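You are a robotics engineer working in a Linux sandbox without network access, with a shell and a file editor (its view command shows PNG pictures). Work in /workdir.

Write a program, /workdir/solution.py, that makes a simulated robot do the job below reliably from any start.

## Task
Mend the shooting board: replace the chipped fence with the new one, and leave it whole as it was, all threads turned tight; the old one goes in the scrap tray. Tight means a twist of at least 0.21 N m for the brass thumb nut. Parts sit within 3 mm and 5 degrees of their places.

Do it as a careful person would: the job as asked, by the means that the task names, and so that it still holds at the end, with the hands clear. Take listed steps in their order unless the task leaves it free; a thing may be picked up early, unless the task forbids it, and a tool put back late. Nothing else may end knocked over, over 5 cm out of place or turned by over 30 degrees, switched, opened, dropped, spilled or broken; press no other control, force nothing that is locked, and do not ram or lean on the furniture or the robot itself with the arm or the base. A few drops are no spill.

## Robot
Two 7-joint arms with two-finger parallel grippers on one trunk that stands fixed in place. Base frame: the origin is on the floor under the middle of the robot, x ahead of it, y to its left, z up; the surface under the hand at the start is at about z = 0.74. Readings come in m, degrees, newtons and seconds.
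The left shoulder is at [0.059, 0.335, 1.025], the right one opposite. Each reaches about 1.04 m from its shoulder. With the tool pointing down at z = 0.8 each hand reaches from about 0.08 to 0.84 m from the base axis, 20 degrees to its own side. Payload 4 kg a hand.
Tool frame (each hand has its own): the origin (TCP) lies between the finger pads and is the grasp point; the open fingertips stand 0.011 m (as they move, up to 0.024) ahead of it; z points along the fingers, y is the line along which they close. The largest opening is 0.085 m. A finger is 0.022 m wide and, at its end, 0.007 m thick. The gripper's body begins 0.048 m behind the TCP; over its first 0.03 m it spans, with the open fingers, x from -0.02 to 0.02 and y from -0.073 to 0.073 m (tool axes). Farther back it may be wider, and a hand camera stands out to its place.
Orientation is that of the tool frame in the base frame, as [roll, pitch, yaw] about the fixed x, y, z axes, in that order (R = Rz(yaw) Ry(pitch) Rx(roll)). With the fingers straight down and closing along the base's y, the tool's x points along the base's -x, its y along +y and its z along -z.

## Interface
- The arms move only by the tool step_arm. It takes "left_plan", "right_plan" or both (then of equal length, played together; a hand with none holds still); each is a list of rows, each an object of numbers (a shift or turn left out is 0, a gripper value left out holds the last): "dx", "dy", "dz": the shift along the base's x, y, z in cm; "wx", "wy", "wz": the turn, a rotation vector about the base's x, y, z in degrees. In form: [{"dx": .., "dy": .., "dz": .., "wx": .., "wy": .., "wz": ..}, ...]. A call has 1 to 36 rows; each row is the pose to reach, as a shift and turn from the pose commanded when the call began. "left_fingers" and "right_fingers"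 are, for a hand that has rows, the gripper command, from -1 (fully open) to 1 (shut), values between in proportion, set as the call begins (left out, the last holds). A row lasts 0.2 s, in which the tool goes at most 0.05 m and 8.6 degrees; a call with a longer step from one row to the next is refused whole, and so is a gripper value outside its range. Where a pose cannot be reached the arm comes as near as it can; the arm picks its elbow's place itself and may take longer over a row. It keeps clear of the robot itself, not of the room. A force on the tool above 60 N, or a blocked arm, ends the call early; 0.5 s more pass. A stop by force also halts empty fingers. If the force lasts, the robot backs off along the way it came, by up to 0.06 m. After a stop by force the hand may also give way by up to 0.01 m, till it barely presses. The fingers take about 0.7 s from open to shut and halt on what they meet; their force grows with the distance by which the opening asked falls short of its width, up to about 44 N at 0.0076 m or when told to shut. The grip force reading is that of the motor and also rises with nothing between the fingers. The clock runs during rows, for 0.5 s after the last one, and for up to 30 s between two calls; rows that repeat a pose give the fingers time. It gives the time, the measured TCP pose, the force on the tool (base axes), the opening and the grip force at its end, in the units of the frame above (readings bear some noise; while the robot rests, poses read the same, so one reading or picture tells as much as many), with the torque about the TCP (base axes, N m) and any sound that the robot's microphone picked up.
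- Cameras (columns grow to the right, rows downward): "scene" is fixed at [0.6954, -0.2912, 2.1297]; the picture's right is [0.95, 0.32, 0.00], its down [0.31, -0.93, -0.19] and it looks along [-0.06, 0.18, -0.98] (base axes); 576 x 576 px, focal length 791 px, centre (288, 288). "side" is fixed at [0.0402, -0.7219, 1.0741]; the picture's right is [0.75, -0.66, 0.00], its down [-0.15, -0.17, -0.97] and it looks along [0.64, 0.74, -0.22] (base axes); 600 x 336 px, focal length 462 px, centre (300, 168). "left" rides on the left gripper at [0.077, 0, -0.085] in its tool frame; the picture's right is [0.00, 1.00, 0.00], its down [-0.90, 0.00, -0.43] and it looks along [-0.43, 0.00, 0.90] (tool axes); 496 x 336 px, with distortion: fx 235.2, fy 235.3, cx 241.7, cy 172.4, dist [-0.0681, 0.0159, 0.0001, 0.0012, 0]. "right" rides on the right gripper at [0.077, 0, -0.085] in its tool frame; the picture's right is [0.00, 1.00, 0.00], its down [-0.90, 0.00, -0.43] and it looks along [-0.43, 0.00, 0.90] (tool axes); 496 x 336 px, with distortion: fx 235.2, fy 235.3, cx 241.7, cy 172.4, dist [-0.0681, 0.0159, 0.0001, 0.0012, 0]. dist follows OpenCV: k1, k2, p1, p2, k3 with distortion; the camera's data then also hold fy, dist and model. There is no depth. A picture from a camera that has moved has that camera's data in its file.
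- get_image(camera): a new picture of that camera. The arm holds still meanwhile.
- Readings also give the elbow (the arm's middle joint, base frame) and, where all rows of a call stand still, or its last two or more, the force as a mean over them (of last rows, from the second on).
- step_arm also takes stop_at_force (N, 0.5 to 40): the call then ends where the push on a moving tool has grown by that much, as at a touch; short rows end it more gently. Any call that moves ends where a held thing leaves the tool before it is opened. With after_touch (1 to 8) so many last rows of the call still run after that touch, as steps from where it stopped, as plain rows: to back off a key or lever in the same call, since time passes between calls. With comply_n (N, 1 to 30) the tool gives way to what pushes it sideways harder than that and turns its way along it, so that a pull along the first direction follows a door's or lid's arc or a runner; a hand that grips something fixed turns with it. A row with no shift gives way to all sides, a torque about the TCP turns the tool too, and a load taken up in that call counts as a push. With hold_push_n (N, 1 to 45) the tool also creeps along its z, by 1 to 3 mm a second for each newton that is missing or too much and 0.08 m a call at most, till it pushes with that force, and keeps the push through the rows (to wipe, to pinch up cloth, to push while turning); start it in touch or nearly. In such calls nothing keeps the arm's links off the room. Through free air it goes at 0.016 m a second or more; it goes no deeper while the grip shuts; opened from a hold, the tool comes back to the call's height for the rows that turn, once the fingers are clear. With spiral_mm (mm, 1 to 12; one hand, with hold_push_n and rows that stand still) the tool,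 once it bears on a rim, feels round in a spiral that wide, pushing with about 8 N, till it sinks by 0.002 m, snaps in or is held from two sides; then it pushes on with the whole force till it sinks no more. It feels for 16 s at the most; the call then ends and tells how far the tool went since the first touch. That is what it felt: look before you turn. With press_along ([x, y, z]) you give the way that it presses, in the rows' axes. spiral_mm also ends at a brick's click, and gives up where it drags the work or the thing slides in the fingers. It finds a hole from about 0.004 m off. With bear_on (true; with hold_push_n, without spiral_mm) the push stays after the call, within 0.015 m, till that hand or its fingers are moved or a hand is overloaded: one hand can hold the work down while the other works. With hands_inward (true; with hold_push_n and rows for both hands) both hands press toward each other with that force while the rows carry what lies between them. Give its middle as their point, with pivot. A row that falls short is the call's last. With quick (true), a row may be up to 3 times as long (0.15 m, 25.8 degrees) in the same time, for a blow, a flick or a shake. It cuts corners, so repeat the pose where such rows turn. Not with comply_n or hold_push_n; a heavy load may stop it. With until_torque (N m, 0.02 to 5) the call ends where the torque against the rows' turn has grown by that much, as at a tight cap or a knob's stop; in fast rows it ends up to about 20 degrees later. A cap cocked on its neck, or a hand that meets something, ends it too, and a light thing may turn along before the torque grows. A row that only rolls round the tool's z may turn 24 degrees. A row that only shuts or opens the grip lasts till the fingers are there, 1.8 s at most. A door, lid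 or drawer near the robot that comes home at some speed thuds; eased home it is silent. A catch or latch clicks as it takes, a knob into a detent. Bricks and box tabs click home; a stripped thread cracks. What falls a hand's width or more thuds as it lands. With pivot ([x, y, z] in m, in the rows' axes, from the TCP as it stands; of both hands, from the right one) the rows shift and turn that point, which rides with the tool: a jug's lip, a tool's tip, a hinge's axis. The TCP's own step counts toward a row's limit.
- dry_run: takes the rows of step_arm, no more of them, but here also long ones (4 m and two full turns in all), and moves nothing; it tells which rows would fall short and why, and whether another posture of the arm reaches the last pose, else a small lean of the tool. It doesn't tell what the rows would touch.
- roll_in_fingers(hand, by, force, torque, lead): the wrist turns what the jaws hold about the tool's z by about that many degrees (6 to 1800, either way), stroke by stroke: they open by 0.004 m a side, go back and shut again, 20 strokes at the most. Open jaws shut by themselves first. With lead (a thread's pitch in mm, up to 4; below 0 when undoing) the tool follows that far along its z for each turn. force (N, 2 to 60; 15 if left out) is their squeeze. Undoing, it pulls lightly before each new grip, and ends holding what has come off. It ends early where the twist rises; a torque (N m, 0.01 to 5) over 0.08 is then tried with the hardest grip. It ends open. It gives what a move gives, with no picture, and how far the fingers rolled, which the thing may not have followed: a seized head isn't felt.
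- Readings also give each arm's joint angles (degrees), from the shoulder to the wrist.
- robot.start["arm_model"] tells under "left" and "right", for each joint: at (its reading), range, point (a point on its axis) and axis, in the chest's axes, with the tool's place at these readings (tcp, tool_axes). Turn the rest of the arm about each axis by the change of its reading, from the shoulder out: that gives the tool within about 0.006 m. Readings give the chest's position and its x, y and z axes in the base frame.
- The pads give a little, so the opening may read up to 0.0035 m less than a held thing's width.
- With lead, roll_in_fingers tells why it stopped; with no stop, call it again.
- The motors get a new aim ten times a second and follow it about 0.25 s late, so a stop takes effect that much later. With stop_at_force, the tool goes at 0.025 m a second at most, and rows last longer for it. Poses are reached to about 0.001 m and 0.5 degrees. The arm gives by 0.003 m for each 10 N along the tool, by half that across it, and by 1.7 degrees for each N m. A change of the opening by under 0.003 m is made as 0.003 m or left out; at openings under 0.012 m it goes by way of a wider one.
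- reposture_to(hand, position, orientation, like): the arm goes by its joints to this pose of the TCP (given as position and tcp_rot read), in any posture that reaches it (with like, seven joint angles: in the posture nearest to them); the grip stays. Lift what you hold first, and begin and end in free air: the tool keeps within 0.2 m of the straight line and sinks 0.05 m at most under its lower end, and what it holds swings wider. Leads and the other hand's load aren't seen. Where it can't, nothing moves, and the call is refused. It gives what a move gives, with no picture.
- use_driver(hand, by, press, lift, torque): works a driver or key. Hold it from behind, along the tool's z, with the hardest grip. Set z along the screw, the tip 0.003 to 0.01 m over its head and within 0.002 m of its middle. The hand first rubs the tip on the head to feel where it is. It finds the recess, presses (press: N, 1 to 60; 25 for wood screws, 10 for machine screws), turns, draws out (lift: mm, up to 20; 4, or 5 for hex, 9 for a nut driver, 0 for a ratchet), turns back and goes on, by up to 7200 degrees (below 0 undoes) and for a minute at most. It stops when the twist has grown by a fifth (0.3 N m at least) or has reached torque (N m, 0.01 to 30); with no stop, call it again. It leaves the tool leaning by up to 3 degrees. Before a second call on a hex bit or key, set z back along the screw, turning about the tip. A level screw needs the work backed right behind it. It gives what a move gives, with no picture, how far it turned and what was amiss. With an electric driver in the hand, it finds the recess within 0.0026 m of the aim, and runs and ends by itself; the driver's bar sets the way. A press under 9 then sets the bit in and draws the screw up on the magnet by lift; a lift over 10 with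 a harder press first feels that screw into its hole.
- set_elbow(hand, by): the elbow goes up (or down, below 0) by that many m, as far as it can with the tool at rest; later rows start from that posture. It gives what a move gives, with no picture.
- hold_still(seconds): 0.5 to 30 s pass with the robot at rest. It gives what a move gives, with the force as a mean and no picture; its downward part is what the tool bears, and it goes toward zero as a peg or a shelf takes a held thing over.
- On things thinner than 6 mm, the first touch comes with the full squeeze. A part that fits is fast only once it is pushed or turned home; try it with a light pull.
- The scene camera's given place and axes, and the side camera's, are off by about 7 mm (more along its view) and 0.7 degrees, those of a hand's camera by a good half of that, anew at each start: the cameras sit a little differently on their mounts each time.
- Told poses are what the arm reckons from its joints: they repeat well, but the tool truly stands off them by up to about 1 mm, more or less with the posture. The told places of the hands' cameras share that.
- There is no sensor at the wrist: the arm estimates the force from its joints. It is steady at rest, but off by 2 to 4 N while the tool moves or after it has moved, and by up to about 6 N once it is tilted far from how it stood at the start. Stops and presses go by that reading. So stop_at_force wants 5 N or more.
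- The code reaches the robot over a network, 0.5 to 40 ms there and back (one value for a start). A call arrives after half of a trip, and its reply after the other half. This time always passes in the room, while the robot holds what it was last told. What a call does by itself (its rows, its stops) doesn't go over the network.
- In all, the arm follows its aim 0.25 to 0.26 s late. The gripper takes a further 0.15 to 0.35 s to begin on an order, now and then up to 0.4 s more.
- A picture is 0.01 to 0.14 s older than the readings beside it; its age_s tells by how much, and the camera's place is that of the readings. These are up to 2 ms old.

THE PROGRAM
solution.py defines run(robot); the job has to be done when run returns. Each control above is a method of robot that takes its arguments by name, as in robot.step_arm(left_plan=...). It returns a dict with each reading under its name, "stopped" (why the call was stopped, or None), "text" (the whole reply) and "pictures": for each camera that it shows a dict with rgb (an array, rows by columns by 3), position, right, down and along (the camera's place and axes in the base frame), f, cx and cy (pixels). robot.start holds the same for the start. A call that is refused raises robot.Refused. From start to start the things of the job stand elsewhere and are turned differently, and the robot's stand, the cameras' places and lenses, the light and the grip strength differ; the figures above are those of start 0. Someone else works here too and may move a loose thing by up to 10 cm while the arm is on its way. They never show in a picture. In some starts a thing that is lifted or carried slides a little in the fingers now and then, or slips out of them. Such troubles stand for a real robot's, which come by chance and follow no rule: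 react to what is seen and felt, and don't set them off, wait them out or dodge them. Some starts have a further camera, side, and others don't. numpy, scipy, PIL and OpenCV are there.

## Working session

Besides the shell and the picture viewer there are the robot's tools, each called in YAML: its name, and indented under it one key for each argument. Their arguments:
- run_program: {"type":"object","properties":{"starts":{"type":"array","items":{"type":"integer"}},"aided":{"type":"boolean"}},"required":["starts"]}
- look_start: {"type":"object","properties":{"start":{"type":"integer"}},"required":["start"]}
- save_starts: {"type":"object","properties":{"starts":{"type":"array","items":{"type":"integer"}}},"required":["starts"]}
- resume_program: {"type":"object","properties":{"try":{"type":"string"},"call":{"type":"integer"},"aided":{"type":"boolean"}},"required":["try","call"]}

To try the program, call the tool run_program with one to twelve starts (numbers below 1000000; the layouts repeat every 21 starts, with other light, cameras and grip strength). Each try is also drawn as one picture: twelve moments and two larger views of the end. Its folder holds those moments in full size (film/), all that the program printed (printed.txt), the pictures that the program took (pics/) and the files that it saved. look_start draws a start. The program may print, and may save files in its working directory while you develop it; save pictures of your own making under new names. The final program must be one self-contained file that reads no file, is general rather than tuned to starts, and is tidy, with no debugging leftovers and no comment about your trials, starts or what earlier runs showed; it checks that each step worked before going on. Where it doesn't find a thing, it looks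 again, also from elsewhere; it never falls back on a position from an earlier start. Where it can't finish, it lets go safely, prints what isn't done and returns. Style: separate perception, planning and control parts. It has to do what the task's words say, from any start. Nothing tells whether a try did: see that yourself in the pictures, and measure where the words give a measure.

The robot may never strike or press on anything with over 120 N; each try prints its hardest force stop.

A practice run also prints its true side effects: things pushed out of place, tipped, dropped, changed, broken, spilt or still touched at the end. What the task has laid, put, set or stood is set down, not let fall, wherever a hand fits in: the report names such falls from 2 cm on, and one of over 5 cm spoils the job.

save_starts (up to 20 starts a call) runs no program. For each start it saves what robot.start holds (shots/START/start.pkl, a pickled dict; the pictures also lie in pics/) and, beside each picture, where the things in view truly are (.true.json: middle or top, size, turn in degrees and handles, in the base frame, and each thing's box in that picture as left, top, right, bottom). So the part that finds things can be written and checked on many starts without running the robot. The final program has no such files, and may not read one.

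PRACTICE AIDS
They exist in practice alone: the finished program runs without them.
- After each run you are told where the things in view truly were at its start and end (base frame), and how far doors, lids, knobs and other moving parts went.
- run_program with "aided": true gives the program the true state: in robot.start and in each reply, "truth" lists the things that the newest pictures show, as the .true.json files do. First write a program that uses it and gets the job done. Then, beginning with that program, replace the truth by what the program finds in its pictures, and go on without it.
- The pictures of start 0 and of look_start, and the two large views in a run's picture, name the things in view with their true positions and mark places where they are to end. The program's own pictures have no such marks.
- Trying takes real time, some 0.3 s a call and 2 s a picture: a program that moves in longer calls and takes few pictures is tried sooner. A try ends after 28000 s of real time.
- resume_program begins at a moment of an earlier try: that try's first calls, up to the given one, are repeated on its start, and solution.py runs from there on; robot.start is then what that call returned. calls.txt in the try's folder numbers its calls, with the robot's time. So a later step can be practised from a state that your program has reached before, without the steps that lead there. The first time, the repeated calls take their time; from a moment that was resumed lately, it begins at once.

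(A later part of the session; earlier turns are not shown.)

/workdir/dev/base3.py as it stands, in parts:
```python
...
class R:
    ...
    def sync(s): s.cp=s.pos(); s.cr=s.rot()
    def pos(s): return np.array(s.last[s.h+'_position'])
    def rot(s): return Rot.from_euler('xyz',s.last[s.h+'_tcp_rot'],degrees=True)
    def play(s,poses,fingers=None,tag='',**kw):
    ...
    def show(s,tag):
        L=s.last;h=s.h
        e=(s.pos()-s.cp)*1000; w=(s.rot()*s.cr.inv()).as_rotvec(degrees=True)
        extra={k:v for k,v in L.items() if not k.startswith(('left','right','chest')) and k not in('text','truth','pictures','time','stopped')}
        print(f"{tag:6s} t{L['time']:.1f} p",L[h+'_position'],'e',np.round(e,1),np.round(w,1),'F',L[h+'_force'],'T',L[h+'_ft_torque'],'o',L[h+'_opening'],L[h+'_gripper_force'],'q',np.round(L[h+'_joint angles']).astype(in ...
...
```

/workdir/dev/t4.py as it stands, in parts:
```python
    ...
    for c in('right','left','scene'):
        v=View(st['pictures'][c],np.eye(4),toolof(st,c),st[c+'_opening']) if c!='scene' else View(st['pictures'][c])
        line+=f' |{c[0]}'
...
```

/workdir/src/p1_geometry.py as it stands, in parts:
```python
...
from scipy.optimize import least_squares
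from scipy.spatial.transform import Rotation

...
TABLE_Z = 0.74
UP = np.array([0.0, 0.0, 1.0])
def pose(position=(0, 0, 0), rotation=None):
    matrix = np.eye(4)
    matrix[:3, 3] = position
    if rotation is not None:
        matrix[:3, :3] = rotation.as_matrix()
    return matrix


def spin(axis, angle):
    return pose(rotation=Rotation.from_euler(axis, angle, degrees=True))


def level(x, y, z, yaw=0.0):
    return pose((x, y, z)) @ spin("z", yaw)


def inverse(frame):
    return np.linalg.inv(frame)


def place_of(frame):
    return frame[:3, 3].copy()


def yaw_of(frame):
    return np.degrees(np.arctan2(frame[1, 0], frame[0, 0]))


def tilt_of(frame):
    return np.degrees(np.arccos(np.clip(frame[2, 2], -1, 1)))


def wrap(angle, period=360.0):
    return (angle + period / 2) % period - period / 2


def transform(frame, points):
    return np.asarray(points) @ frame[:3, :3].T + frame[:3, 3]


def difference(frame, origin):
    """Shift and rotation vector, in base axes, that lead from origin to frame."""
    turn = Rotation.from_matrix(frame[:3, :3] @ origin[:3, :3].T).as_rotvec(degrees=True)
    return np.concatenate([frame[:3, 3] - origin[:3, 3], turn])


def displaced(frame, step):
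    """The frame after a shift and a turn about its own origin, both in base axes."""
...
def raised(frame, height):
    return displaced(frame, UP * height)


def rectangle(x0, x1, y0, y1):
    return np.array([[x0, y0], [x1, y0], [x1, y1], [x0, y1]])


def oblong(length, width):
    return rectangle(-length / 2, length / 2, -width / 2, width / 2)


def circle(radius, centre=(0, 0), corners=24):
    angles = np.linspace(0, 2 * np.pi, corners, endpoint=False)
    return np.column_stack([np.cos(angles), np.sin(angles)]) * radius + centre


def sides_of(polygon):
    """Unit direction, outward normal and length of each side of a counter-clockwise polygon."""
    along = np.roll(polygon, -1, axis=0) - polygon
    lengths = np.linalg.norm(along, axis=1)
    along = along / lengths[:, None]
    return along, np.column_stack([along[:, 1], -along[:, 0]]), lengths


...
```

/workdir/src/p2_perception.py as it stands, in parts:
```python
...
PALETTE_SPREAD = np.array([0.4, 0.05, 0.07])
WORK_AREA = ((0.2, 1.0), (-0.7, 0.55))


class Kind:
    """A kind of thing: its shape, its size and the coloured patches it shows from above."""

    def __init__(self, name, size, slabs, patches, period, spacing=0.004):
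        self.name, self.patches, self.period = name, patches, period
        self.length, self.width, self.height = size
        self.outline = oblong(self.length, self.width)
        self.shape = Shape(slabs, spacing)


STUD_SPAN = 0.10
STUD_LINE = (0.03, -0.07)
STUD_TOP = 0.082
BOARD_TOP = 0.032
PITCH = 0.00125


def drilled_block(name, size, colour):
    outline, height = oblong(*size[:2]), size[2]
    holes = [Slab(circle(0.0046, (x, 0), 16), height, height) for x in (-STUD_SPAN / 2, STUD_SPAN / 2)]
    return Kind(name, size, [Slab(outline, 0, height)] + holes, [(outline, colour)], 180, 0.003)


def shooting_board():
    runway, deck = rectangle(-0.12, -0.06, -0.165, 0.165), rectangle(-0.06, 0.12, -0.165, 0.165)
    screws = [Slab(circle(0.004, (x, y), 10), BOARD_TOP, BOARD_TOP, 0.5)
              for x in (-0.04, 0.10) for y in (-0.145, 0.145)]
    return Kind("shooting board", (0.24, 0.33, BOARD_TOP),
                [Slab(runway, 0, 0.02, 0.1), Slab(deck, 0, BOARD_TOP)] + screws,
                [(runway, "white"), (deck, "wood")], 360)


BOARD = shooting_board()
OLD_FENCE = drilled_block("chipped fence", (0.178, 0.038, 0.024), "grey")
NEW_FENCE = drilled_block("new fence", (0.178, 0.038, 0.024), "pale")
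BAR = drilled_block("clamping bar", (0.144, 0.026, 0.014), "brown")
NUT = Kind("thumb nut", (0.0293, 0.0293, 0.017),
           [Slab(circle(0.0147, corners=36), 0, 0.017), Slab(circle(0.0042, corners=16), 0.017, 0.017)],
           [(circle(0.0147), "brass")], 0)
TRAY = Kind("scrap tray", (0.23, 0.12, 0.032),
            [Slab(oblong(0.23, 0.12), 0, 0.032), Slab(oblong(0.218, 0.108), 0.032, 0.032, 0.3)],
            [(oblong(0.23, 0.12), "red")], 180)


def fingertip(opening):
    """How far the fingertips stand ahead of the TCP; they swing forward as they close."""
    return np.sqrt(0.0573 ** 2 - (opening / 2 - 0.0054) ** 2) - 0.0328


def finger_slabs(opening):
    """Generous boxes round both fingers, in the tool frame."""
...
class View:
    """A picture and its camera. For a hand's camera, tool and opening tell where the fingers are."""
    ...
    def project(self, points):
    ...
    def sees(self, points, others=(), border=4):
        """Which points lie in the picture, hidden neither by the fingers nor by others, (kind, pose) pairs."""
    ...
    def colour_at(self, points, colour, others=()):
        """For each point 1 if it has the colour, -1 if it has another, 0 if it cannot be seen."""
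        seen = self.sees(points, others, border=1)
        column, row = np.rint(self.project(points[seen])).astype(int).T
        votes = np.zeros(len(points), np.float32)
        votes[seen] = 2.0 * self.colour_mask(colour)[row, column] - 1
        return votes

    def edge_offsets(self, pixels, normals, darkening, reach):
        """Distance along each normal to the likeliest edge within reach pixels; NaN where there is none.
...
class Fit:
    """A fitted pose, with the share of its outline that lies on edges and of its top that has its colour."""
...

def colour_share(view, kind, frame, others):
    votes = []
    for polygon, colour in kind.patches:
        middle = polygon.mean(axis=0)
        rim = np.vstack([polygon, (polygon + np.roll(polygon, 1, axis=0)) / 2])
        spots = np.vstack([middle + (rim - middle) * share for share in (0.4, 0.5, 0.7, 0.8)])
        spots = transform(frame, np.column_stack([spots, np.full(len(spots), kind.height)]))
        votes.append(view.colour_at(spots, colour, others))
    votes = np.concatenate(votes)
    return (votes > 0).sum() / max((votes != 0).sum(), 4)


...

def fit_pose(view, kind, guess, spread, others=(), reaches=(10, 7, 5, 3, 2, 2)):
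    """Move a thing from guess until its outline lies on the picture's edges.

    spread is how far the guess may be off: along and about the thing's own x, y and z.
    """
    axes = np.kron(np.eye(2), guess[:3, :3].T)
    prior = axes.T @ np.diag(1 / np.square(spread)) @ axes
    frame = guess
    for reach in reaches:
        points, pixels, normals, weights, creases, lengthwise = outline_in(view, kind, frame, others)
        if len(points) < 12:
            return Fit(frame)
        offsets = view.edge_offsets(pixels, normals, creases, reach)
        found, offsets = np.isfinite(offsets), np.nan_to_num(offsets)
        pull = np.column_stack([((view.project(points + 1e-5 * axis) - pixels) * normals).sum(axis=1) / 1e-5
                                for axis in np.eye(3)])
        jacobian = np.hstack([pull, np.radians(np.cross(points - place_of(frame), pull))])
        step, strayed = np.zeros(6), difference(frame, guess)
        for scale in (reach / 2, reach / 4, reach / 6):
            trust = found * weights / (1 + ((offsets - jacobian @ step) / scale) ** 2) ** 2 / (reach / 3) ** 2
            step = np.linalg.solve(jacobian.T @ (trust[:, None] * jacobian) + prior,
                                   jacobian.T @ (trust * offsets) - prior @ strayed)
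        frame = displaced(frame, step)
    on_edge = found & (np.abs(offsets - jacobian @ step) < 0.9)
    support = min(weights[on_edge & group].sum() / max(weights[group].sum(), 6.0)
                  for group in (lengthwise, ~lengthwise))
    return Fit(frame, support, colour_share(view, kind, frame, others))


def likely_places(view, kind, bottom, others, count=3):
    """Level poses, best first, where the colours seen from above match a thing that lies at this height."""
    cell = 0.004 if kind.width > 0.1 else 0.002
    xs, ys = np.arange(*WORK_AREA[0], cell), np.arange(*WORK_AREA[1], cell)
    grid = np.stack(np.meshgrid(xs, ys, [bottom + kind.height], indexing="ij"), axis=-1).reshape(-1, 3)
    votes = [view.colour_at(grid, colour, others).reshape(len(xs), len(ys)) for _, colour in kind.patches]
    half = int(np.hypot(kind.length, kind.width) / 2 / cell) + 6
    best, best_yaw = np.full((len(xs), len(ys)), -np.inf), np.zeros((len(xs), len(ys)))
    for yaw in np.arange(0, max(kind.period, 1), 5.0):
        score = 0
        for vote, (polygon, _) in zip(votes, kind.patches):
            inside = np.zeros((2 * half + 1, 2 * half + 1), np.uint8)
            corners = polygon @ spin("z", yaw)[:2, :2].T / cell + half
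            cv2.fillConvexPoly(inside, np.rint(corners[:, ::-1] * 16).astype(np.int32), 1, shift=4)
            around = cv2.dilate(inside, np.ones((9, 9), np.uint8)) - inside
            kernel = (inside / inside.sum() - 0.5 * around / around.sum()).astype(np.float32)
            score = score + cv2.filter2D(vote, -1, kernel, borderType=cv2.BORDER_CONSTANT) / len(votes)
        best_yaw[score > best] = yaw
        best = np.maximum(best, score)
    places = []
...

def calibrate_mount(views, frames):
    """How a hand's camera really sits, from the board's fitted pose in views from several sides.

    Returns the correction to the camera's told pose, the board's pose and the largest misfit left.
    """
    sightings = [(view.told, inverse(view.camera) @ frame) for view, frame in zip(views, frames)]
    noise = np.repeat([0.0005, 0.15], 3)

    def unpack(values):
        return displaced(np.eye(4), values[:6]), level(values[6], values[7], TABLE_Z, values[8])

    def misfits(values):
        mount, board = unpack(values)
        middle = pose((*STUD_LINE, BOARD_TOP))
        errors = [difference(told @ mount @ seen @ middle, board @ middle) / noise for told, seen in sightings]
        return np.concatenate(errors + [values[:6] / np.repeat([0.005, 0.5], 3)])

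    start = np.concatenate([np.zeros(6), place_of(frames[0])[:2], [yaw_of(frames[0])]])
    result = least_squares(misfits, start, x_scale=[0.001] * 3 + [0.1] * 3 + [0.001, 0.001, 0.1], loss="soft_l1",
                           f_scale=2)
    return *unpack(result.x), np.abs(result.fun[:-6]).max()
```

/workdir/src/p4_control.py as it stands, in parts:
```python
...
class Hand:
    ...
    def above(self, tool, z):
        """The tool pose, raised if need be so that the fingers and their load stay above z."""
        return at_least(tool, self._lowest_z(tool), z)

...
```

View /workdir/out/a.png

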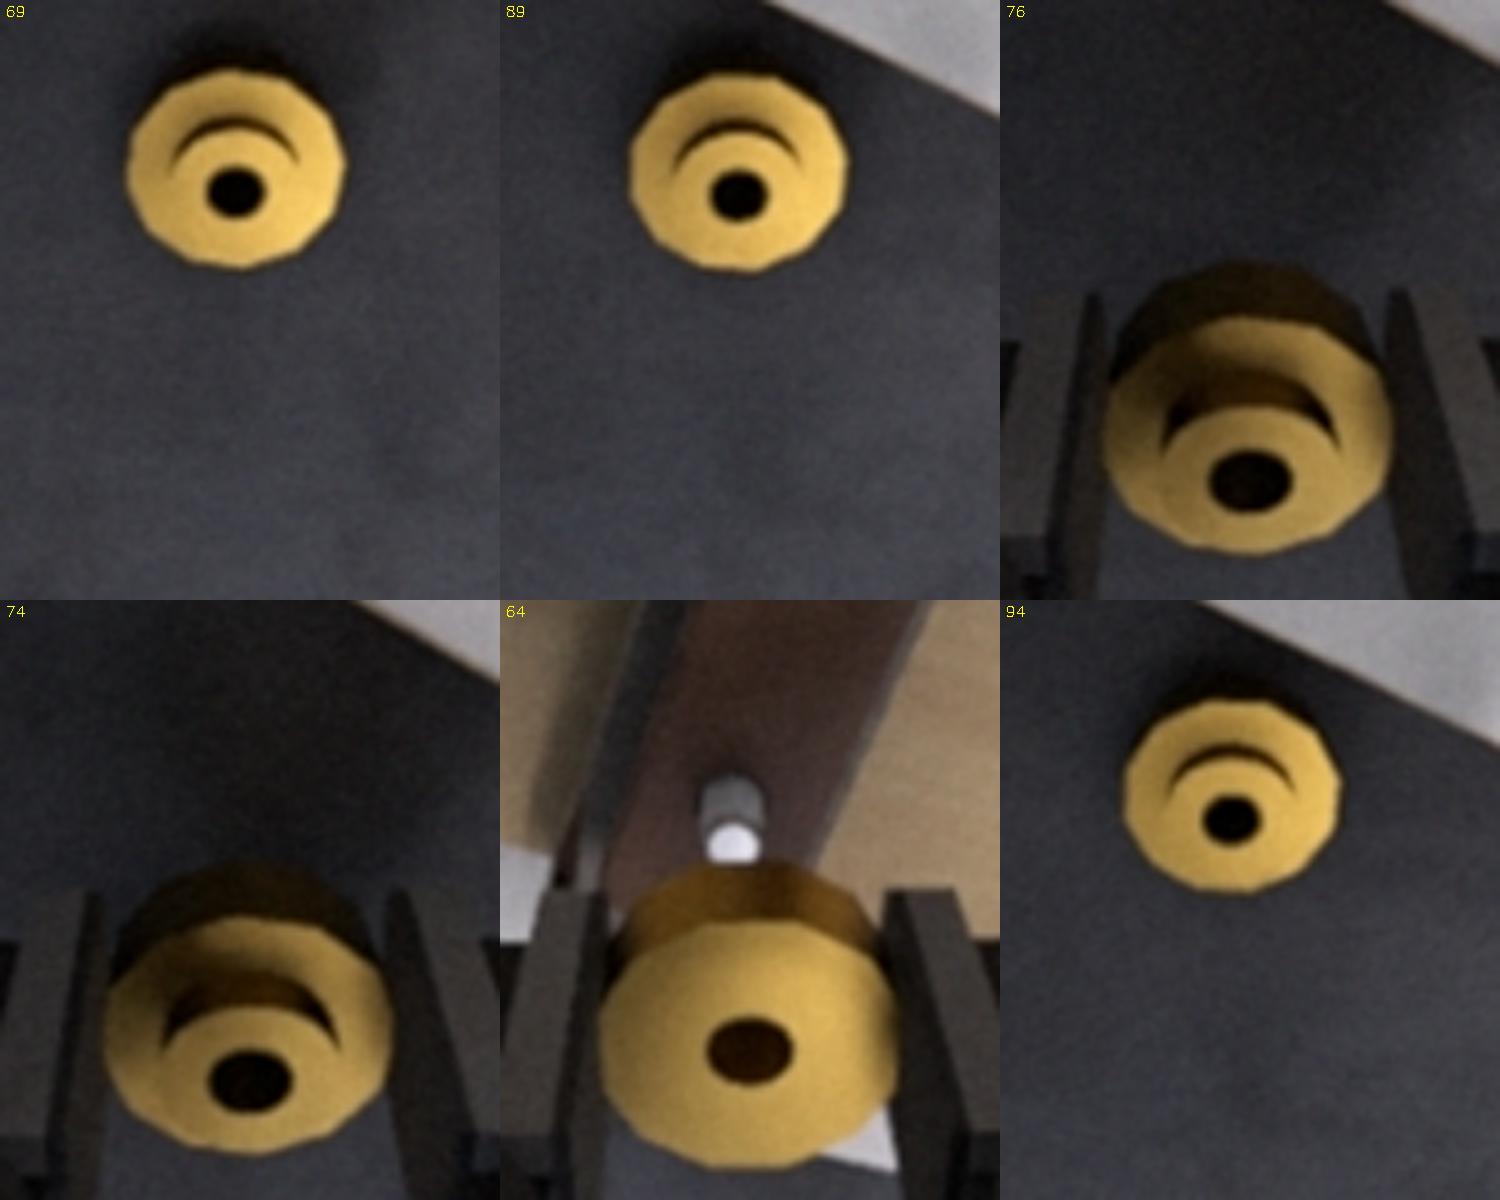

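```bash
cd /workdir && mkdir -p old && cp -r src old/src_v1 && python3 - <<'EOF'
s=open('src/p1_geometry.py').read()
head=s[:s.index('def sides_of(polygon):')]
head=head.replace('''def wrap(angle''','''def bearing(direction):
    return np.degrees(np.arctan2(direction[1], direction[0]))


def wrap(angle''').replace('''def yaw_of(frame):
    return np.degrees(np.arctan2(frame[1, 0], frame[0, 0]))


''','').replace('''def wrap(angle''','''def yaw_of(frame):
    return bearing(frame[:, 0])


def wrap(angle''')
tail='''def turned_about(frame, point, rotation):
    """A frame with this rotation in which a point, given in the frame's own axes, stays where it is."""
    return pose(transform(frame, point)) @ rotation @ pose(-np.asarray(point))


def half_planes(polygon):
    """Outward normals and offsets of the sides of a counter-clockwise convex polygon."""
    outward = (np.roll(polygon, -1, axis=0) - polygon)[:, ::-1] * (1, -1)
    outward /= np.linalg.norm(outward, axis=1)[:, None]
    return outward, (outward * polygon).sum(axis=1)


class Slab:
    """An upright convex prism. One without a colour is a bore or a mark, of which only the rims show.

    weight is how much its edges count when it is looked for in a picture.
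    """

    def __init__(self, polygon, bottom, top, colour=None, weight=1.0):
        self.polygon, self.bottom, self.top, self.colour, self.weight = polygon, bottom, top, colour, weight
        self.corners = np.array([(*corner, z) for z in (bottom, top) for corner in polygon])
        outward, offsets = half_planes(polygon)
        self.normals = np.vstack([np.column_stack([outward, np.zeros(len(outward))]), UP, -UP])
        self.offsets = np.concatenate([offsets, [top, -bottom]])

    def edges(self):
        """Each edge's start and run, the normals of the two faces that meet in it and their runs from it."""
        count, rise = len(self.polygon), UP * (self.top - self.bottom)
        feet, breadth = self.corners[:count], np.ptp(self.polygon, axis=0).min()
        for index, foot in enumerate(feet):
            run, side = feet[(index + 1) % count] - foot, self.normals[index]
            for start, cap, wall in ((foot, -UP, rise), (foot + rise, UP, -rise)):
                yield start, run, (cap, side if self.colour else cap), (-side * breadth, wall)
            if self.colour:
                yield foot, rise, (self.normals[(index - 1) % count], side), (feet[index - 1] - foot, run)

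    def blocks(self, eye, points, margin):
        """Which lines of sight from eye to points pass through the slab, grown by margin."""
        rate = (points - eye) @ self.normals.T
        rate[np.abs(rate) < 1e-12] = 1e-12
        crossing = (self.offsets + margin - self.normals @ eye) / rate
        enter = np.where(rate < 0, crossing, 0.0).max(axis=1)
        leave = np.where(rate > 0, crossing, 1.0).min(axis=1)
        return np.maximum(enter, 0.0) < np.minimum(leave, 1.0)


class Shape:
    """Slabs, with points sampled along their edges."""

    def __init__(self, slabs, spacing):
        self.solids = [slab for slab in slabs if slab.colour]
        self.corners = np.vstack([slab.corners for slab in self.solids])
        samples = []
        for slab in slabs:
            for start, run, faces, spans in slab.edges():
                length = np.linalg.norm(run)
                count = max(1, round(length / spacing))
                samples += [(start + run * (index + 0.5) / count, run / length, faces, spans, slab.weight,
                             slab.colour or "") for index in range(count)]
        self.points, self.tangents, self.faces, self.spans, self.weights, self.colours = map(np.array, zip(*samples))
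        self.sharp = (self.faces[:, 0] * self.faces[:, 1]).sum(axis=1) < 0.5
        self.rounded = ~self.sharp & (self.colours != "")

    def blocks(self, frame, eye, points, margin):
        to_local = inverse(frame)
        eye, points = transform(to_local, eye), transform(to_local, points)
        return np.any([slab.blocks(eye, points, margin) for slab in self.solids], axis=0)


class Terrain:
    """The heights of the table and of things on it, given as (kind, pose) pairs, as seen from above."""

    def __init__(self, things):
        self.plateaus = []
        for kind, frame in things:
            for slab in kind.shape.solids:
                corners = transform(frame, slab.corners)
                flat = np.unique(corners[:, :2].round(4), axis=0)
                outline = flat[ConvexHull(flat).vertices]
                self.plateaus.append((flat.min(axis=0), flat.max(axis=0), *half_planes(outline), corners[:, 2].max()))

    def heights(self, points, margin=0.0):
        """The greatest height within margin of each point."""
        flat, heights = np.asarray(points)[:, :2], np.full(len(points), TABLE_Z)
        for low, high, outward, offsets, top in self.plateaus:
            near = np.flatnonzero(((flat > low - margin) & (flat < high + margin)).all(axis=1))
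            near = near[(flat[near] @ outward.T < offsets + margin).all(axis=1)]
            heights[near] = np.maximum(heights[near], top)
        return heights

    def rise_for(self, points, margin):
        """How far points must rise to be above everything within margin; negative if they are."""
        return (self.heights(points, margin) - points[:, 2]).max()
'''
head=head.replace('from scipy.spatial.transform','from scipy.spatial import ConvexHull\nfrom scipy.spatial.transform')
open('src/p1_geometry.py','w').write(head+tail)

s=open('src/p2_perception.py').read()
a=s.index('class Kind:'); b=s.index('def fingertip(opening):')
s=s[:a]+'''STUD_SPAN = 0.10
STUD_LINE = (0.03, -0.07)    # the middle between the studs, in the board's frame
STUD_TOP = 0.082
BOARD_TOP = 0.032
PITCH = 0.00125
COLLAR = 0.007               # height of the narrow collar under a thumb nut's head
NUT_TILTS = (0, 51, 90, 180)    # a nut rests upright, on collar and rim, on its rim or upside down


class Kind:
    """A kind of thing: its size and shape, and the turn after which it looks the same (0 if round).

    falls are the attitudes, besides the upright one, in which it is looked for after a fall.
    """

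    def __init__(self, name, size, slabs, period, falls=(), middle=None, spacing=0.004):
        self.name, self.period, self.falls = name, period, falls
        self.length, self.width, self.height = size
        self.middle = UP * (middle or self.height / 2)
        self.shape = Shape(slabs, spacing)

    def resting(self, x, y, z, attitude):
        """The pose in this attitude with its middle over (x, y) and its lowest point at z."""
        frame = pose((x, y, 0)) @ attitude @ pose(-self.middle)
        return raised(frame, z - self.lowest_z(frame))

    def lowest_z(self, frame):
        return transform(frame, self.shape.corners)[:, 2].min()


def drilled_block(name, size, colour):
    holes = [Slab(circle(0.0046, (x, 0), 16), 0, size[2]) for x in (-STUD_SPAN / 2, STUD_SPAN / 2)]
    falls = [spin("y", pitch) @ spin("x", roll) for pitch in (0, -12, 12, -25, 25) for roll in (0, 90, -35, 35)]
    return Kind(name, size, [Slab(oblong(*size[:2]), 0, size[2], colour)] + holes, 180, falls[1:], spacing=0.003)


def thumb_nut():
    slabs = [Slab(circle(0.0147), COLLAR, 0.017, "brass"), Slab(circle(0.009, corners=16), 0, COLLAR, "brass", 0.6),
             Slab(circle(0.0042, corners=16), 0, 0.017)]
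    falls = [spin("y", 180)] + [spin("z", yaw) @ spin("y", tilt)
                                for tilt in NUT_TILTS[1:3] for yaw in range(0, 360, 30)]
    return Kind("thumb nut", (0.0293, 0.0293, 0.017), slabs, 0, falls, middle=0.012)


def shooting_board():
    runway = Slab(rectangle(-0.12, -0.06, -0.165, 0.165), 0, 0.02, "white", 0.1)
    deck = Slab(rectangle(-0.06, 0.12, -0.165, 0.165), 0, BOARD_TOP, "wood")
    studs = [Slab(circle(0.004, np.add(STUD_LINE, (x, 0)), 8), BOARD_TOP, STUD_TOP, "grey", 0)
             for x in (-STUD_SPAN / 2, STUD_SPAN / 2)]
    screws = [Slab(circle(0.004, (x, y), 10), BOARD_TOP, BOARD_TOP, weight=0.5)
              for x in (-0.04, 0.10) for y in (-0.145, 0.145)]
    return Kind("shooting board", (0.24, 0.33, BOARD_TOP), [runway, deck, *studs, *screws], 360)


def scrap_tray():
    walls = [oblong(0.23, 0.005) + (0, side * 0.0575) for side in (-1, 1)]
    walls += [oblong(0.005, 0.12) + (side * 0.1125, 0) for side in (-1, 1)]
    floor = Slab(oblong(0.23, 0.12), 0, 0.006, "red", 0.1)
    return Kind("scrap tray", (0.23, 0.12, 0.032), [floor] + [Slab(wall, 0, 0.032, "red") for wall in walls], 180)


BOARD, TRAY, NUT = shooting_board(), scrap_tray(), thumb_nut()
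OLD_FENCE = drilled_block("chipped fence", (0.178, 0.038, 0.024), "grey")
NEW_FENCE = drilled_block("new fence", (0.178, 0.038, 0.024), "pale")
BAR = drilled_block("clamping bar", (0.144, 0.026, 0.014), "brown")


'''+s[b:]
a=s.index('def colour_share('); b=s.index('def fit_pose(')
s=s[:a]+'''class Outline:
    """The edge points of a thing that a camera sees, with their pixels, image normals and weights.

    At creases, a shaded face lies beyond the edge along the normal.
    """

    def __init__(self, view, kind, frame, others):
        shape, eye = kind.shape, place_of(view.camera)
        facing = np.einsum("nfk,nk->nf", shape.faces, transform(inverse(frame), eye) - shape.points) > 0
        keep = facing.any(axis=1) & ~(shape.rounded & facing.all(axis=1)) & (shape.weights > 0)
        points = transform(frame, shape.points[keep])
        keep[keep] = view.sees(points, others) & ~shape.blocks(frame, eye, points, -0.0003)
        facing, sharp, spans = facing[keep], shape.sharp[keep], shape.spans[keep] @ frame[:3, :3].T
        self.points = transform(frame, shape.points[keep])
        self.pixels = view.project(self.points)
        tangents = view.project(self.points + 1e-4 * shape.tangents[keep] @ frame[:3, :3].T) - self.pixels
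        normals = tangents[:, ::-1] * (-1, 1) / np.maximum(np.linalg.norm(tangents, axis=1), 1e-9)[:, None]
        breadths = np.column_stack([((view.project(self.points + spans[:, face]) - self.pixels) * normals).sum(axis=1)
                                    for face in (0, 1)])
        upness = shape.faces[keep] @ frame[2, :3]
        lit = facing & (upness > 0.4)
        blurred = sharp & (facing & (np.abs(breadths) > 0.4) & (np.abs(breadths) < 3)).any(axis=1)
        self.weights = shape.weights[keep] * np.where(lit.any(axis=1), 1, 0.3) * np.where(blurred, 0.1, 1)
        self.creases = facing.all(axis=1) & (np.ptp(upness, axis=1) > 0.6) & (np.abs(breadths) >= 3).all(axis=1)
        shaded = breadths[np.arange(len(breadths)), upness.argmin(axis=1)]
        self.normals = normals * np.where(shaded < 0, -1, 1)[:, None]
        self.lengthwise = np.abs(shape.tangents[keep, 0]) > 0.7
        rows, faces = np.nonzero(lit & sharp[:, None])
        self.spots, self.colours = self.points[rows] + 0.15 * spans[rows, faces], shape.colours[keep][rows]

    def colour_share(self, view, others):
        """The share of the lit faces that has the thing's colours."""
        votes = np.concatenate([[]] + [view.colour_at(self.spots[self.colours == colour], colour, others)
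                                       for colour in set(self.colours)])
        return (votes > 0).sum() / max((votes != 0).sum(), 4)


'''+s[b:]
a=s.index('    for reach in reaches:\n        points, pixels'); b=s.index('def calibrate_mount(')
s=s[:a]+'''    for reach in reaches:
        outline = Outline(view, kind, frame, others)
        points, weights = outline.points, outline.weights
        if len(points) < 12:
            return Fit(frame)
        offsets = view.edge_offsets(outline.pixels, outline.normals, outline.creases, reach)
        found, offsets = np.isfinite(offsets), np.nan_to_num(offsets)
        pull = np.column_stack([((view.project(points + 1e-5 * axis) - outline.pixels) * outline.normals).sum(axis=1)
                                for axis in np.eye(3)]) / 1e-5
        jacobian = np.hstack([pull, np.radians(np.cross(points - place_of(frame), pull))])
        step, strayed = np.zeros(6), difference(frame, guess)
        for scale in (reach / 2, reach / 4, reach / 6):
            trust = found * weights / (1 + ((offsets - jacobian @ step) / scale) ** 2) ** 2 / (reach / 3) ** 2
            step = np.linalg.solve(jacobian.T @ (trust[:, None] * jacobian) + prior,
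                                   jacobian.T @ (trust * offsets) - prior @ strayed)
        frame = displaced(frame, step)
    on_edge = found & (np.abs(offsets - jacobian @ step) < 0.9)
    groups = (outline.lengthwise, ~outline.lengthwise) if kind.period else (weights > 0,)
    support = min(weights[on_edge & group].sum() / max(weights[group].sum(), 6.0) for group in groups)
    return Fit(frame, support, outline.colour_share(view, others))


def best_fit(fits):
    return max(fits, key=lambda fit: fit.merit, default=Fit(None))


def likely_places(view, kind, top, others, count=3):
    """Positions and yaws, best first, where the colours at this height match a thing seen from above."""
    cell = 0.004 if kind.width > 0.1 else 0.002
    xs, ys = np.arange(*WORK_AREA[0], cell), np.arange(*WORK_AREA[1], cell)
    grid = np.stack(np.meshgrid(xs, ys, [top], indexing="ij"), axis=-1).reshape(-1, 3)
    slabs = [slab for slab in kind.shape.solids if slab.weight > 0]
    votes = {colour: view.colour_at(grid, colour, others).reshape(len(xs), len(ys))
             for colour in {slab.colour for slab in slabs}}
    half = int(np.hypot(kind.length, kind.width) / 2 / cell) + 6
    best, best_yaw = np.full((len(xs), len(ys)), -np.inf), np.zeros((len(xs), len(ys)))
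    for yaw in np.arange(0, max(kind.period, 1), 5.0):
        score = 0
        for colour, vote in votes.items():
            inside = np.zeros((2 * half + 1, 2 * half + 1), np.uint8)
            for slab in slabs:
                corners = slab.polygon @ spin("z", yaw)[:2, :2].T / cell + half
                if slab.colour == colour:
                    cv2.fillConvexPoly(inside, np.rint(corners[:, ::-1] * 16).astype(np.int32), 1, shift=4)
            around = cv2.dilate(inside, np.ones((9, 9), np.uint8)) - inside
            kernel = (inside / inside.sum() - 0.5 * around / around.sum()).astype(np.float32)
            score = score + cv2.filter2D(vote, -1, kernel, borderType=cv2.BORDER_CONSTANT) / len(votes)
        best_yaw[score > best] = yaw
        best = np.maximum(best, score)
    places = []
    while len(places) < count and best.max() > max(0.1, 0.6 * places[0][2] if places else 0):
        i, j = np.unravel_index(best.argmax(), best.shape)
        places.append((np.array([xs[i], ys[j], top]), best_yaw[i, j], best.max()))
        best[np.hypot(*np.meshgrid(xs - xs[i], ys - ys[j], indexing="ij")) < max(kind.width, kind.length / 2)] = 0
    return [place[:2] for place in places]


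def settled(kind, frame):
    """The fitted pose, put exactly into an attitude of rest if it is near one."""
    if kind is NUT:
        tilt = min(NUT_TILTS + (tilt_of(frame),), key=lambda rest: abs(rest - tilt_of(frame)) - 14 * (rest in NUT_TILTS))
        return turned_about(frame, kind.middle, spin("z", bearing(frame[:, 2])) @ spin("y", tilt))
    yaw, pitch, roll = Rotation.from_matrix(frame[:3, :3]).as_euler("ZYX", degrees=True)
    if abs(pitch) < 2 and abs(wrap(roll, 90)) < 8 or not kind.falls:
        pitch, roll = 0, roll - wrap(roll, 90)
    return turned_about(frame, kind.middle, spin("z", yaw) @ spin("y", pitch) @ spin("x", wrap(roll + 1, 180) - 1))


def discover(view, kind, others):
    """Search a picture for a thing, wherever and however it may lie. Returns the best fit."""
    eye, terrain = place_of(view.camera), Terrain(others)
    turn = 15 if kind is NUT else 6 if kind.falls else 1
    spread = (0.008, 0.008, 0.008, turn, turn, max(turn, 4))
    spots = []
    for point, yaw in likely_places(view, kind, TABLE_Z + kind.height + 0.015 * bool(kind.falls), others):
        for height in (0, BOARD_TOP, 0.056, STUD_TOP)[:4 if kind.falls else 1]:
            x, y, _ = eye + (point - eye) * (TABLE_Z + height + kind.height - eye[2]) / (point[2] - eye[2])
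            if terrain.heights([(x, y)], kind.length / 2)[0] > TABLE_Z + height - 0.015:
                spots.append((x, y, TABLE_Z + height, yaw))
    best = Fit(None)
    for attitudes in ([np.eye(4)], kind.falls):
        if best.support < 0.9 or best.colour < 0.8:
            guesses = [kind.resting(x, y, z, spin("z", yaw) @ attitude)
                       for x, y, z, yaw in spots for attitude in attitudes]
            best = best_fit([best] + [fit_pose(view, kind, guess, spread, others) for guess in guesses])
    return best


'''+s[b:]
s=s.replace('WORK_AREA = ((0.2, 1.0), (-0.7, 0.55))\n\n\n','WORK_AREA = ((0.15, 1.05), (-0.75, 0.6))\n')
open('src/p2_perception.py','w').write(s)
EOF
cat > dev/t_util.py <<'EOF'
import pickle,glob,json,sys,os,time,numpy as np,cv2
src=''.join(open(f).read() for f in sorted(glob.glob('/workdir/src/p[123]*.py' if os.environ.get('P3') else '/workdir/src/p[12]*.py')))
exec(compile(src,'core','exec'))
def toolof(L,h='right'): return pose(L[h+'_position'],Rotation.from_euler('xyz',L[h+'_tcp_rot'],degrees=True))
ORDER=[BOARD,TRAY,OLD_FENCE,NEW_FENCE,BAR,NUT,NUT]
def load(f,mount=None):
    d=pickle.load(open(f,"rb")); o,L=d[:2]
    c=list(o['pictures'])[0]
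    if mount is None: mount=d[2]['hands'][c][1] if len(d)>2 and c!='scene' else np.eye(4)
    v=View(o['pictures'][c],mount,toolof(L,c),L[c+'_opening']) if c in('left','right') else View(o['pictures'][c])
    v.truth=o.get('truth',[]); v.name=f; v.believed=[]
    if len(d)>2:
        T=d[2]['things']
        for k,t in zip(ORDER,T):
            car={None:np.eye(4),'board':T[0][1],'left':toolof(L,'left'),'right':toolof(L,'right')}[t[0]]
            v.believed.append((k,None if t[1] is None else car@t[1],t[2]))
    return v
def pic(run,n,mount=None): return load(glob.glob(f'/workdir/runs/{run}/p{int(n):04d}_*.pkl')[0],mount)
def others_of(v,i): return [(k,f) for j,(k,f,lost) in enumerate(v.believed) if j!=i and not lost]
KINDS={'new fence':NEW_FENCE,'chipped fence':OLD_FENCE,'clamping bar':BAR,'brass thumb nut':NUT,'shooting board':BOARD,'scrap tray':TRAY}
def things(truth):
    out=[]
    for t in truth:
        if t['name'] in KINDS and 'centre' in t:
            k=KINDS[t['name']]; c=t['centre']
            out.append((k,level(c[0],c[1],0.74 if k is BOARD else c[2]-k.height/2,t['yaw']+90)))
    return out
def draw(v,items,sc=2,others=()):
    im=cv2.resize(v.rgb[...,::-1].astype(np.uint8),None,fx=sc,fy=sc,interpolation=cv2.INTER_CUBIC)
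    for i,(k,f) in enumerate(items):
        if f is None: continue
        O=Outline(v,k,f,list(others)+[it for j,it in enumerate(items) if j!=i and it[1] is not None])
        for u,ww in zip(O.pixels,O.weights): cv2.circle(im,tuple(np.round(((u+0.5)*sc-0.5)*16).astype(int)),14,(0,255,0) if ww>0.4 else (0,0,255),-1,cv2.LINE_AA,4)
    cv2.putText(im,getattr(v,'name','')[-30:],(5,16),0,0.5,(0,255,255),1)
    return im
def crop(v,im,point,sc,half=50):
    u=((v.project(np.array([point]))[0]+0.5)*sc).astype(int); h=int(half*sc)
    im=cv2.copyMakeBorder(im,h,h,h,h,cv2.BORDER_CONSTANT); u=np.clip(u,0,[im.shape[1]-2*h,im.shape[0]-2*h])
    return im[u[1]:u[1]+2*h,u[0]:u[0]+2*h].copy()
def sheet(ims,cols,out='/workdir/out/a.png'):
    H=max(i.shape[0] for i in ims);W=max(i.shape[1] for i in ims)
    M=np.zeros(((len(ims)+cols-1)//cols*H,cols*W,3),np.uint8)
    for k,i in enumerate(ims): M[k//cols*H:k//cols*H+i.shape[0],k%cols*W:k%cols*W+i.shape[1]]=i
    cv2.imwrite(out,M)
def r1(v,n=1): return np.round(np.asarray(v,float),n).tolist()
EOF
cat > dev/t5.py <<'EOF'
exec(open('/workdir/dev/t_util.py').read())
ims=[]
for run,n in [('011_start1',67),('011_start1',69),('011_start1',76),('011_start1',81),('011_start1',89),('011_start1',64),('011_start10',59),('011_start10',64)]:
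    v=pic(run,n); t0=time.time()
    O=others_of(v,5)
    F=discover(v,NUT,O)
    tr=[t for t in v.truth if 'nut' in t['name']][0]
    if F.frame is None: print(n,'none'); continue
    print(n,round(F.support,2),round(F.colour,2),r1(transform(F.frame,(0,0,0.0085))*1e3),round(tilt_of(F.frame)),tr['centre'],tr['tilt'],round(time.time()-t0,1))
    ims.append(crop(v,draw(v,[(NUT,F.frame)],4),place_of(F.frame),4,45))
sheet(ims,4)
EOF
python3 dev/t5.py; cat dev/t4.py
```

```text
67 0.98 1.0 [476.1, -82.4, 746.5] 12 [0.477, -0.083, 0.748] 180 0.9
69 0.8 1.0 [479.4, -81.8, 751.4] 177 [0.477, -0.083, 0.748] 180 1.0
76 0.56 0.95 [466.4, -91.8, 756.8] 85 [0.477, -0.084, 0.771] 180 1.0
81 0.8 1.0 [495.6, -104.2, 750.6] 176 [0.494, -0.105, 0.748] 180 1.3
89 0.79 1.0 [496.2, -104.0, 751.9] 178 [0.494, -0.105, 0.748] 180 1.5
64 0.79 0.74 [526.9, -179.0, 751.9] 53 [0.622, -0.135, 0.855] 0 2.0
59 0.45 0.89 [426.0, 0.3, 754.7] 93 [0.451, 0.03, 0.793] 1 1.1
64 0.96 1.0 [451.9, 30.3, 750.1] 2 [0.45, 0.031, 0.748] 0 0.7
exec(open('/workdir/dev/t_util.py').read())
import time
for s in range(int(sys.argv[1]),int(sys.argv[2])):
    st=pickle.load(open(f'shots/{s}/start.pkl','rb'))
    T={}
    for f in glob.glob(f'shots/{s}/pics/*.true.json'):
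        for k,fr in things(json.load(open(f))['things']): T[k]=fr
    line=f'{s}'
    for c in('right','left','scene'):
        v=View(st['pictures'][c],np.eye(4),toolof(st,c),st[c+'_opening']) if c!='scene' else View(st['pictures'][c])
        line+=f' |{c[0]}'
        for k in (BOARD,NEW_FENCE,TRAY):
            t=time.time()
            oth=[] if k is BOARD else [(BOARD,T[BOARD])]
            fits=[fit_pose(v,k,g,[.008,.008,.006,1,1,4],oth) for g in likely_places(v,k,0.74,oth)]
            fits=[f for f in fits if f.good]
            if not fits: line+='   --        '; continue
            F=max(fits,key=lambda f:f.merit)
            e=np.linalg.norm(difference(F.frame,T[k])[:2])*1e3; ey=wrap(yaw_of(F.frame)-yaw_of(T[k]),k.period)
            line+=f' {e:3.0f},{ey:2.0f},{F.support:.1f},{F.colour:.1f}'+('!' if e>25 or abs(ey)>3 else '')
    print(line,round(time.time()-t,2),flush=True)
```

View /workdir/out/a.png

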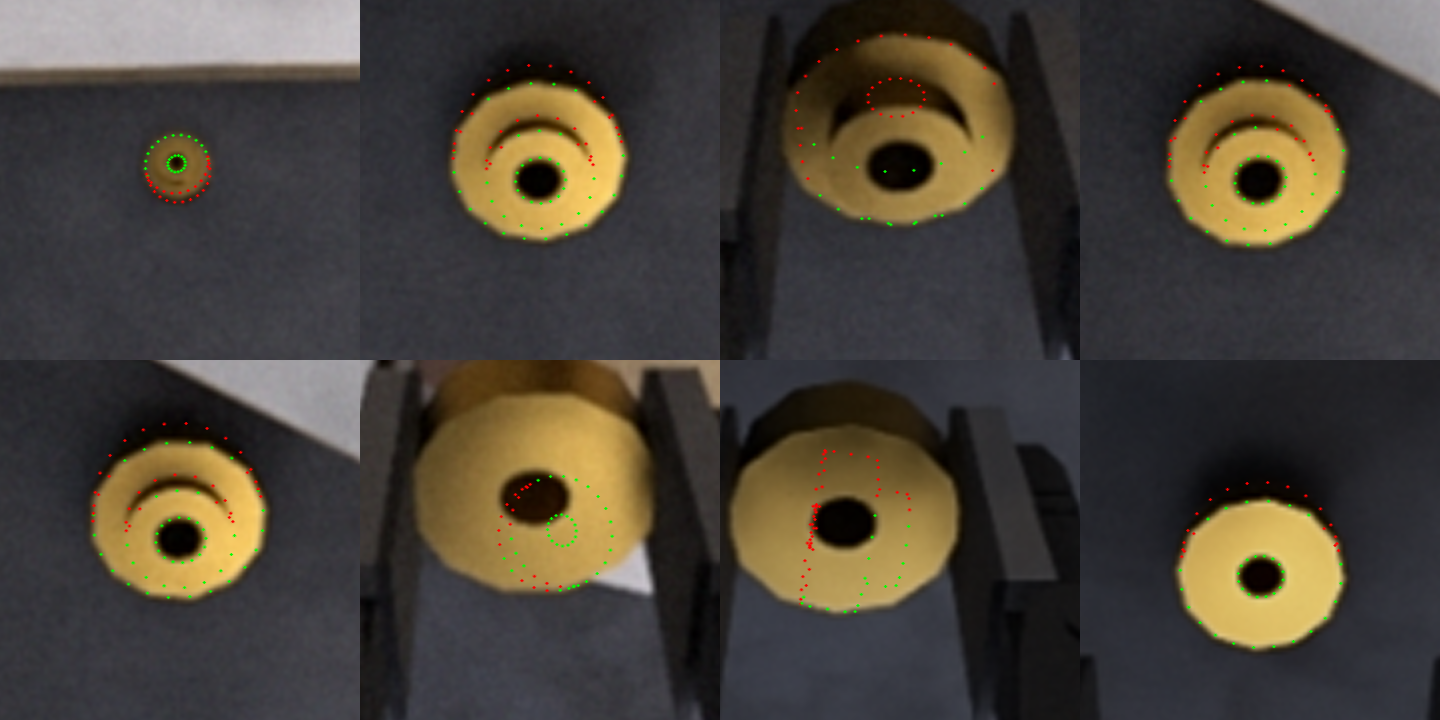

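```bash
cd /workdir && cat > dev/t6.py <<'EOF'
exec(open('/workdir/dev/t_util.py').read())
def ring(v,c,r,gamma):
    im=(v.rgb/255)**gamma*255; red,green,blue=np.moveaxis(im,2,0)
    v.opponent=np.dstack([(red+green+blue)/3,red-green,(red+green)/2-blue]).astype(np.float32)
    a=np.linspace(0,2*np.pi,120,endpoint=False); d=np.c_[np.cos(a),np.sin(a),0*a]; c=np.array(c,float)
    for it in range(5):
        P=c+r*d; px=v.project(P); t=v.project(P+1e-4*np.cross(UP,d))-px; n=t[:,::-1]*(-1,1); n/=np.linalg.norm(n,axis=1)[:,None]
        o=v.edge_offsets(px,n,np.zeros(len(a),bool),4 if it<2 else 2); ok=np.isfinite(o)&v.sees(P)
        J=np.column_stack([((v.project(P+1e-5*x)-px)*n).sum(1)/1e-5 for x in (np.array([1,0,0]),np.array([0,1,0]),d)])
        x=least_squares(lambda x:J[ok]@x*1e-3-o[ok],np.zeros(3),loss='soft_l1',f_scale=0.3).x*1e-3
        c[:2]+=x[:2]; r+=x[2]
    return c,r,np.abs(J[:,2]).mean()/1e3
for run,n,z,i,R in [('011_start1',69,0.75,5,0),('011_start1',89,0.75,5,0),('011_start1',20,0.827,5,1),('011_start1',20,0.827,6,1),('011_start1',64,0.827,6,1),('011_start1',64,0.8635,5,1),('011_start10',13,0.827,5,1),('011_start10',13,0.827,6,1),('011_start10',57,0.8638,5,1),('011_start10',59,0.8015,5,1),('011_start10',64,0.757,5,1)]:
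    v=pic(run,n); tr=[t for t in v.truth if 'nut' in t['name']][i-5]; c=[*tr['centre'][:2],z]
    line=f"{run} {n} {tr['centre']}"
    for g in (1,2.2):
        c1,ra,s=ring(v,c,0.01466,g); c2,rb,_=ring(v,[*c1[:2],z if R else 0.757],0.0042,g)
        line+=f" | {r1(c1[:2]*1e3)} R{ra*1e3:.2f} {r1((c2-c1)[:2]*1e3,2)} r{rb*1e3:.2f}"
    print(line,f'{s:.2f}px/mm')
EOF
python3 dev/t6.py
```

```text
011_start1 69 [0.477, -0.083, 0.748] | [478.2, -82.5] R15.06 [0.4, 0.29] r3.84 | [478.2, -82.5] R14.74 [0.42, 0.28] r4.27 1.35px/mm
011_start1 89 [0.494, -0.105, 0.748] | [494.8, -104.9] R15.07 [0.39, 0.2] r3.82 | [494.7, -104.9] R14.74 [0.4, 0.22] r4.26 1.35px/mm
011_start1 20 [0.62, -0.135, 0.818] | [621.3, -134.5] R14.78 [0.2, 0.05] r4.10 | [621.2, -134.6] R14.67 [-0.03, -0.02] r4.26 1.53px/mm
011_start1 20 [0.72, -0.135, 0.818] | [721.3, -133.7] R14.73 [0.05, 0.08] r4.22 | [721.5, -133.8] R14.73 [-0.01, 0.03] r4.37 2.39px/mm
011_start1 64 [0.72, -0.135, 0.818] | [721.4, -133.6] R14.64 [0.04, 0.15] r4.18 | [721.5, -133.6] R14.59 [0.02, 0.05] r4.33 2.35px/mm
011_start1 64 [0.622, -0.135, 0.855] | [623.5, -134.7] R14.79 [-0.0, 0.04] r4.07 | [623.5, -134.8] R14.65 [0.01, 0.08] r4.31 1.87px/mm
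011_start10 13 [0.62, 0.015, 0.818] | [621.5, 14.0] R14.93 [0.1, 0.04] r4.17 | [621.4, 14.0] R14.81 [-0.09, -0.03] r4.31 1.44px/mm
011_start10 13 [0.72, 0.015, 0.818] | [722.5, 13.5] R14.92 [-0.05, 0.03] r4.25 | [722.5, 13.4] R14.86 [-0.02, 0.03] r4.38 2.06px/mm
011_start10 57 [0.622, 0.014, 0.855] | [623.7, 13.1] R14.73 [-0.09, -0.07] r4.12 | [623.6, 13.0] R14.72 [0.02, 0.05] r4.33 1.74px/mm
011_start10 59 [0.451, 0.03, 0.793] | [452.4, 29.1] R14.79 [-0.0, 0.01] r4.08 | [452.4, 29.1] R14.64 [-0.05, -0.02] r4.34 1.74px/mm
011_start10 64 [0.45, 0.031, 0.748] | [451.6, 30.0] R14.93 [0.06, -0.02] r3.99 | [451.6, 29.9] R14.66 [0.05, 0.0] r4.31 1.29px/mm
```

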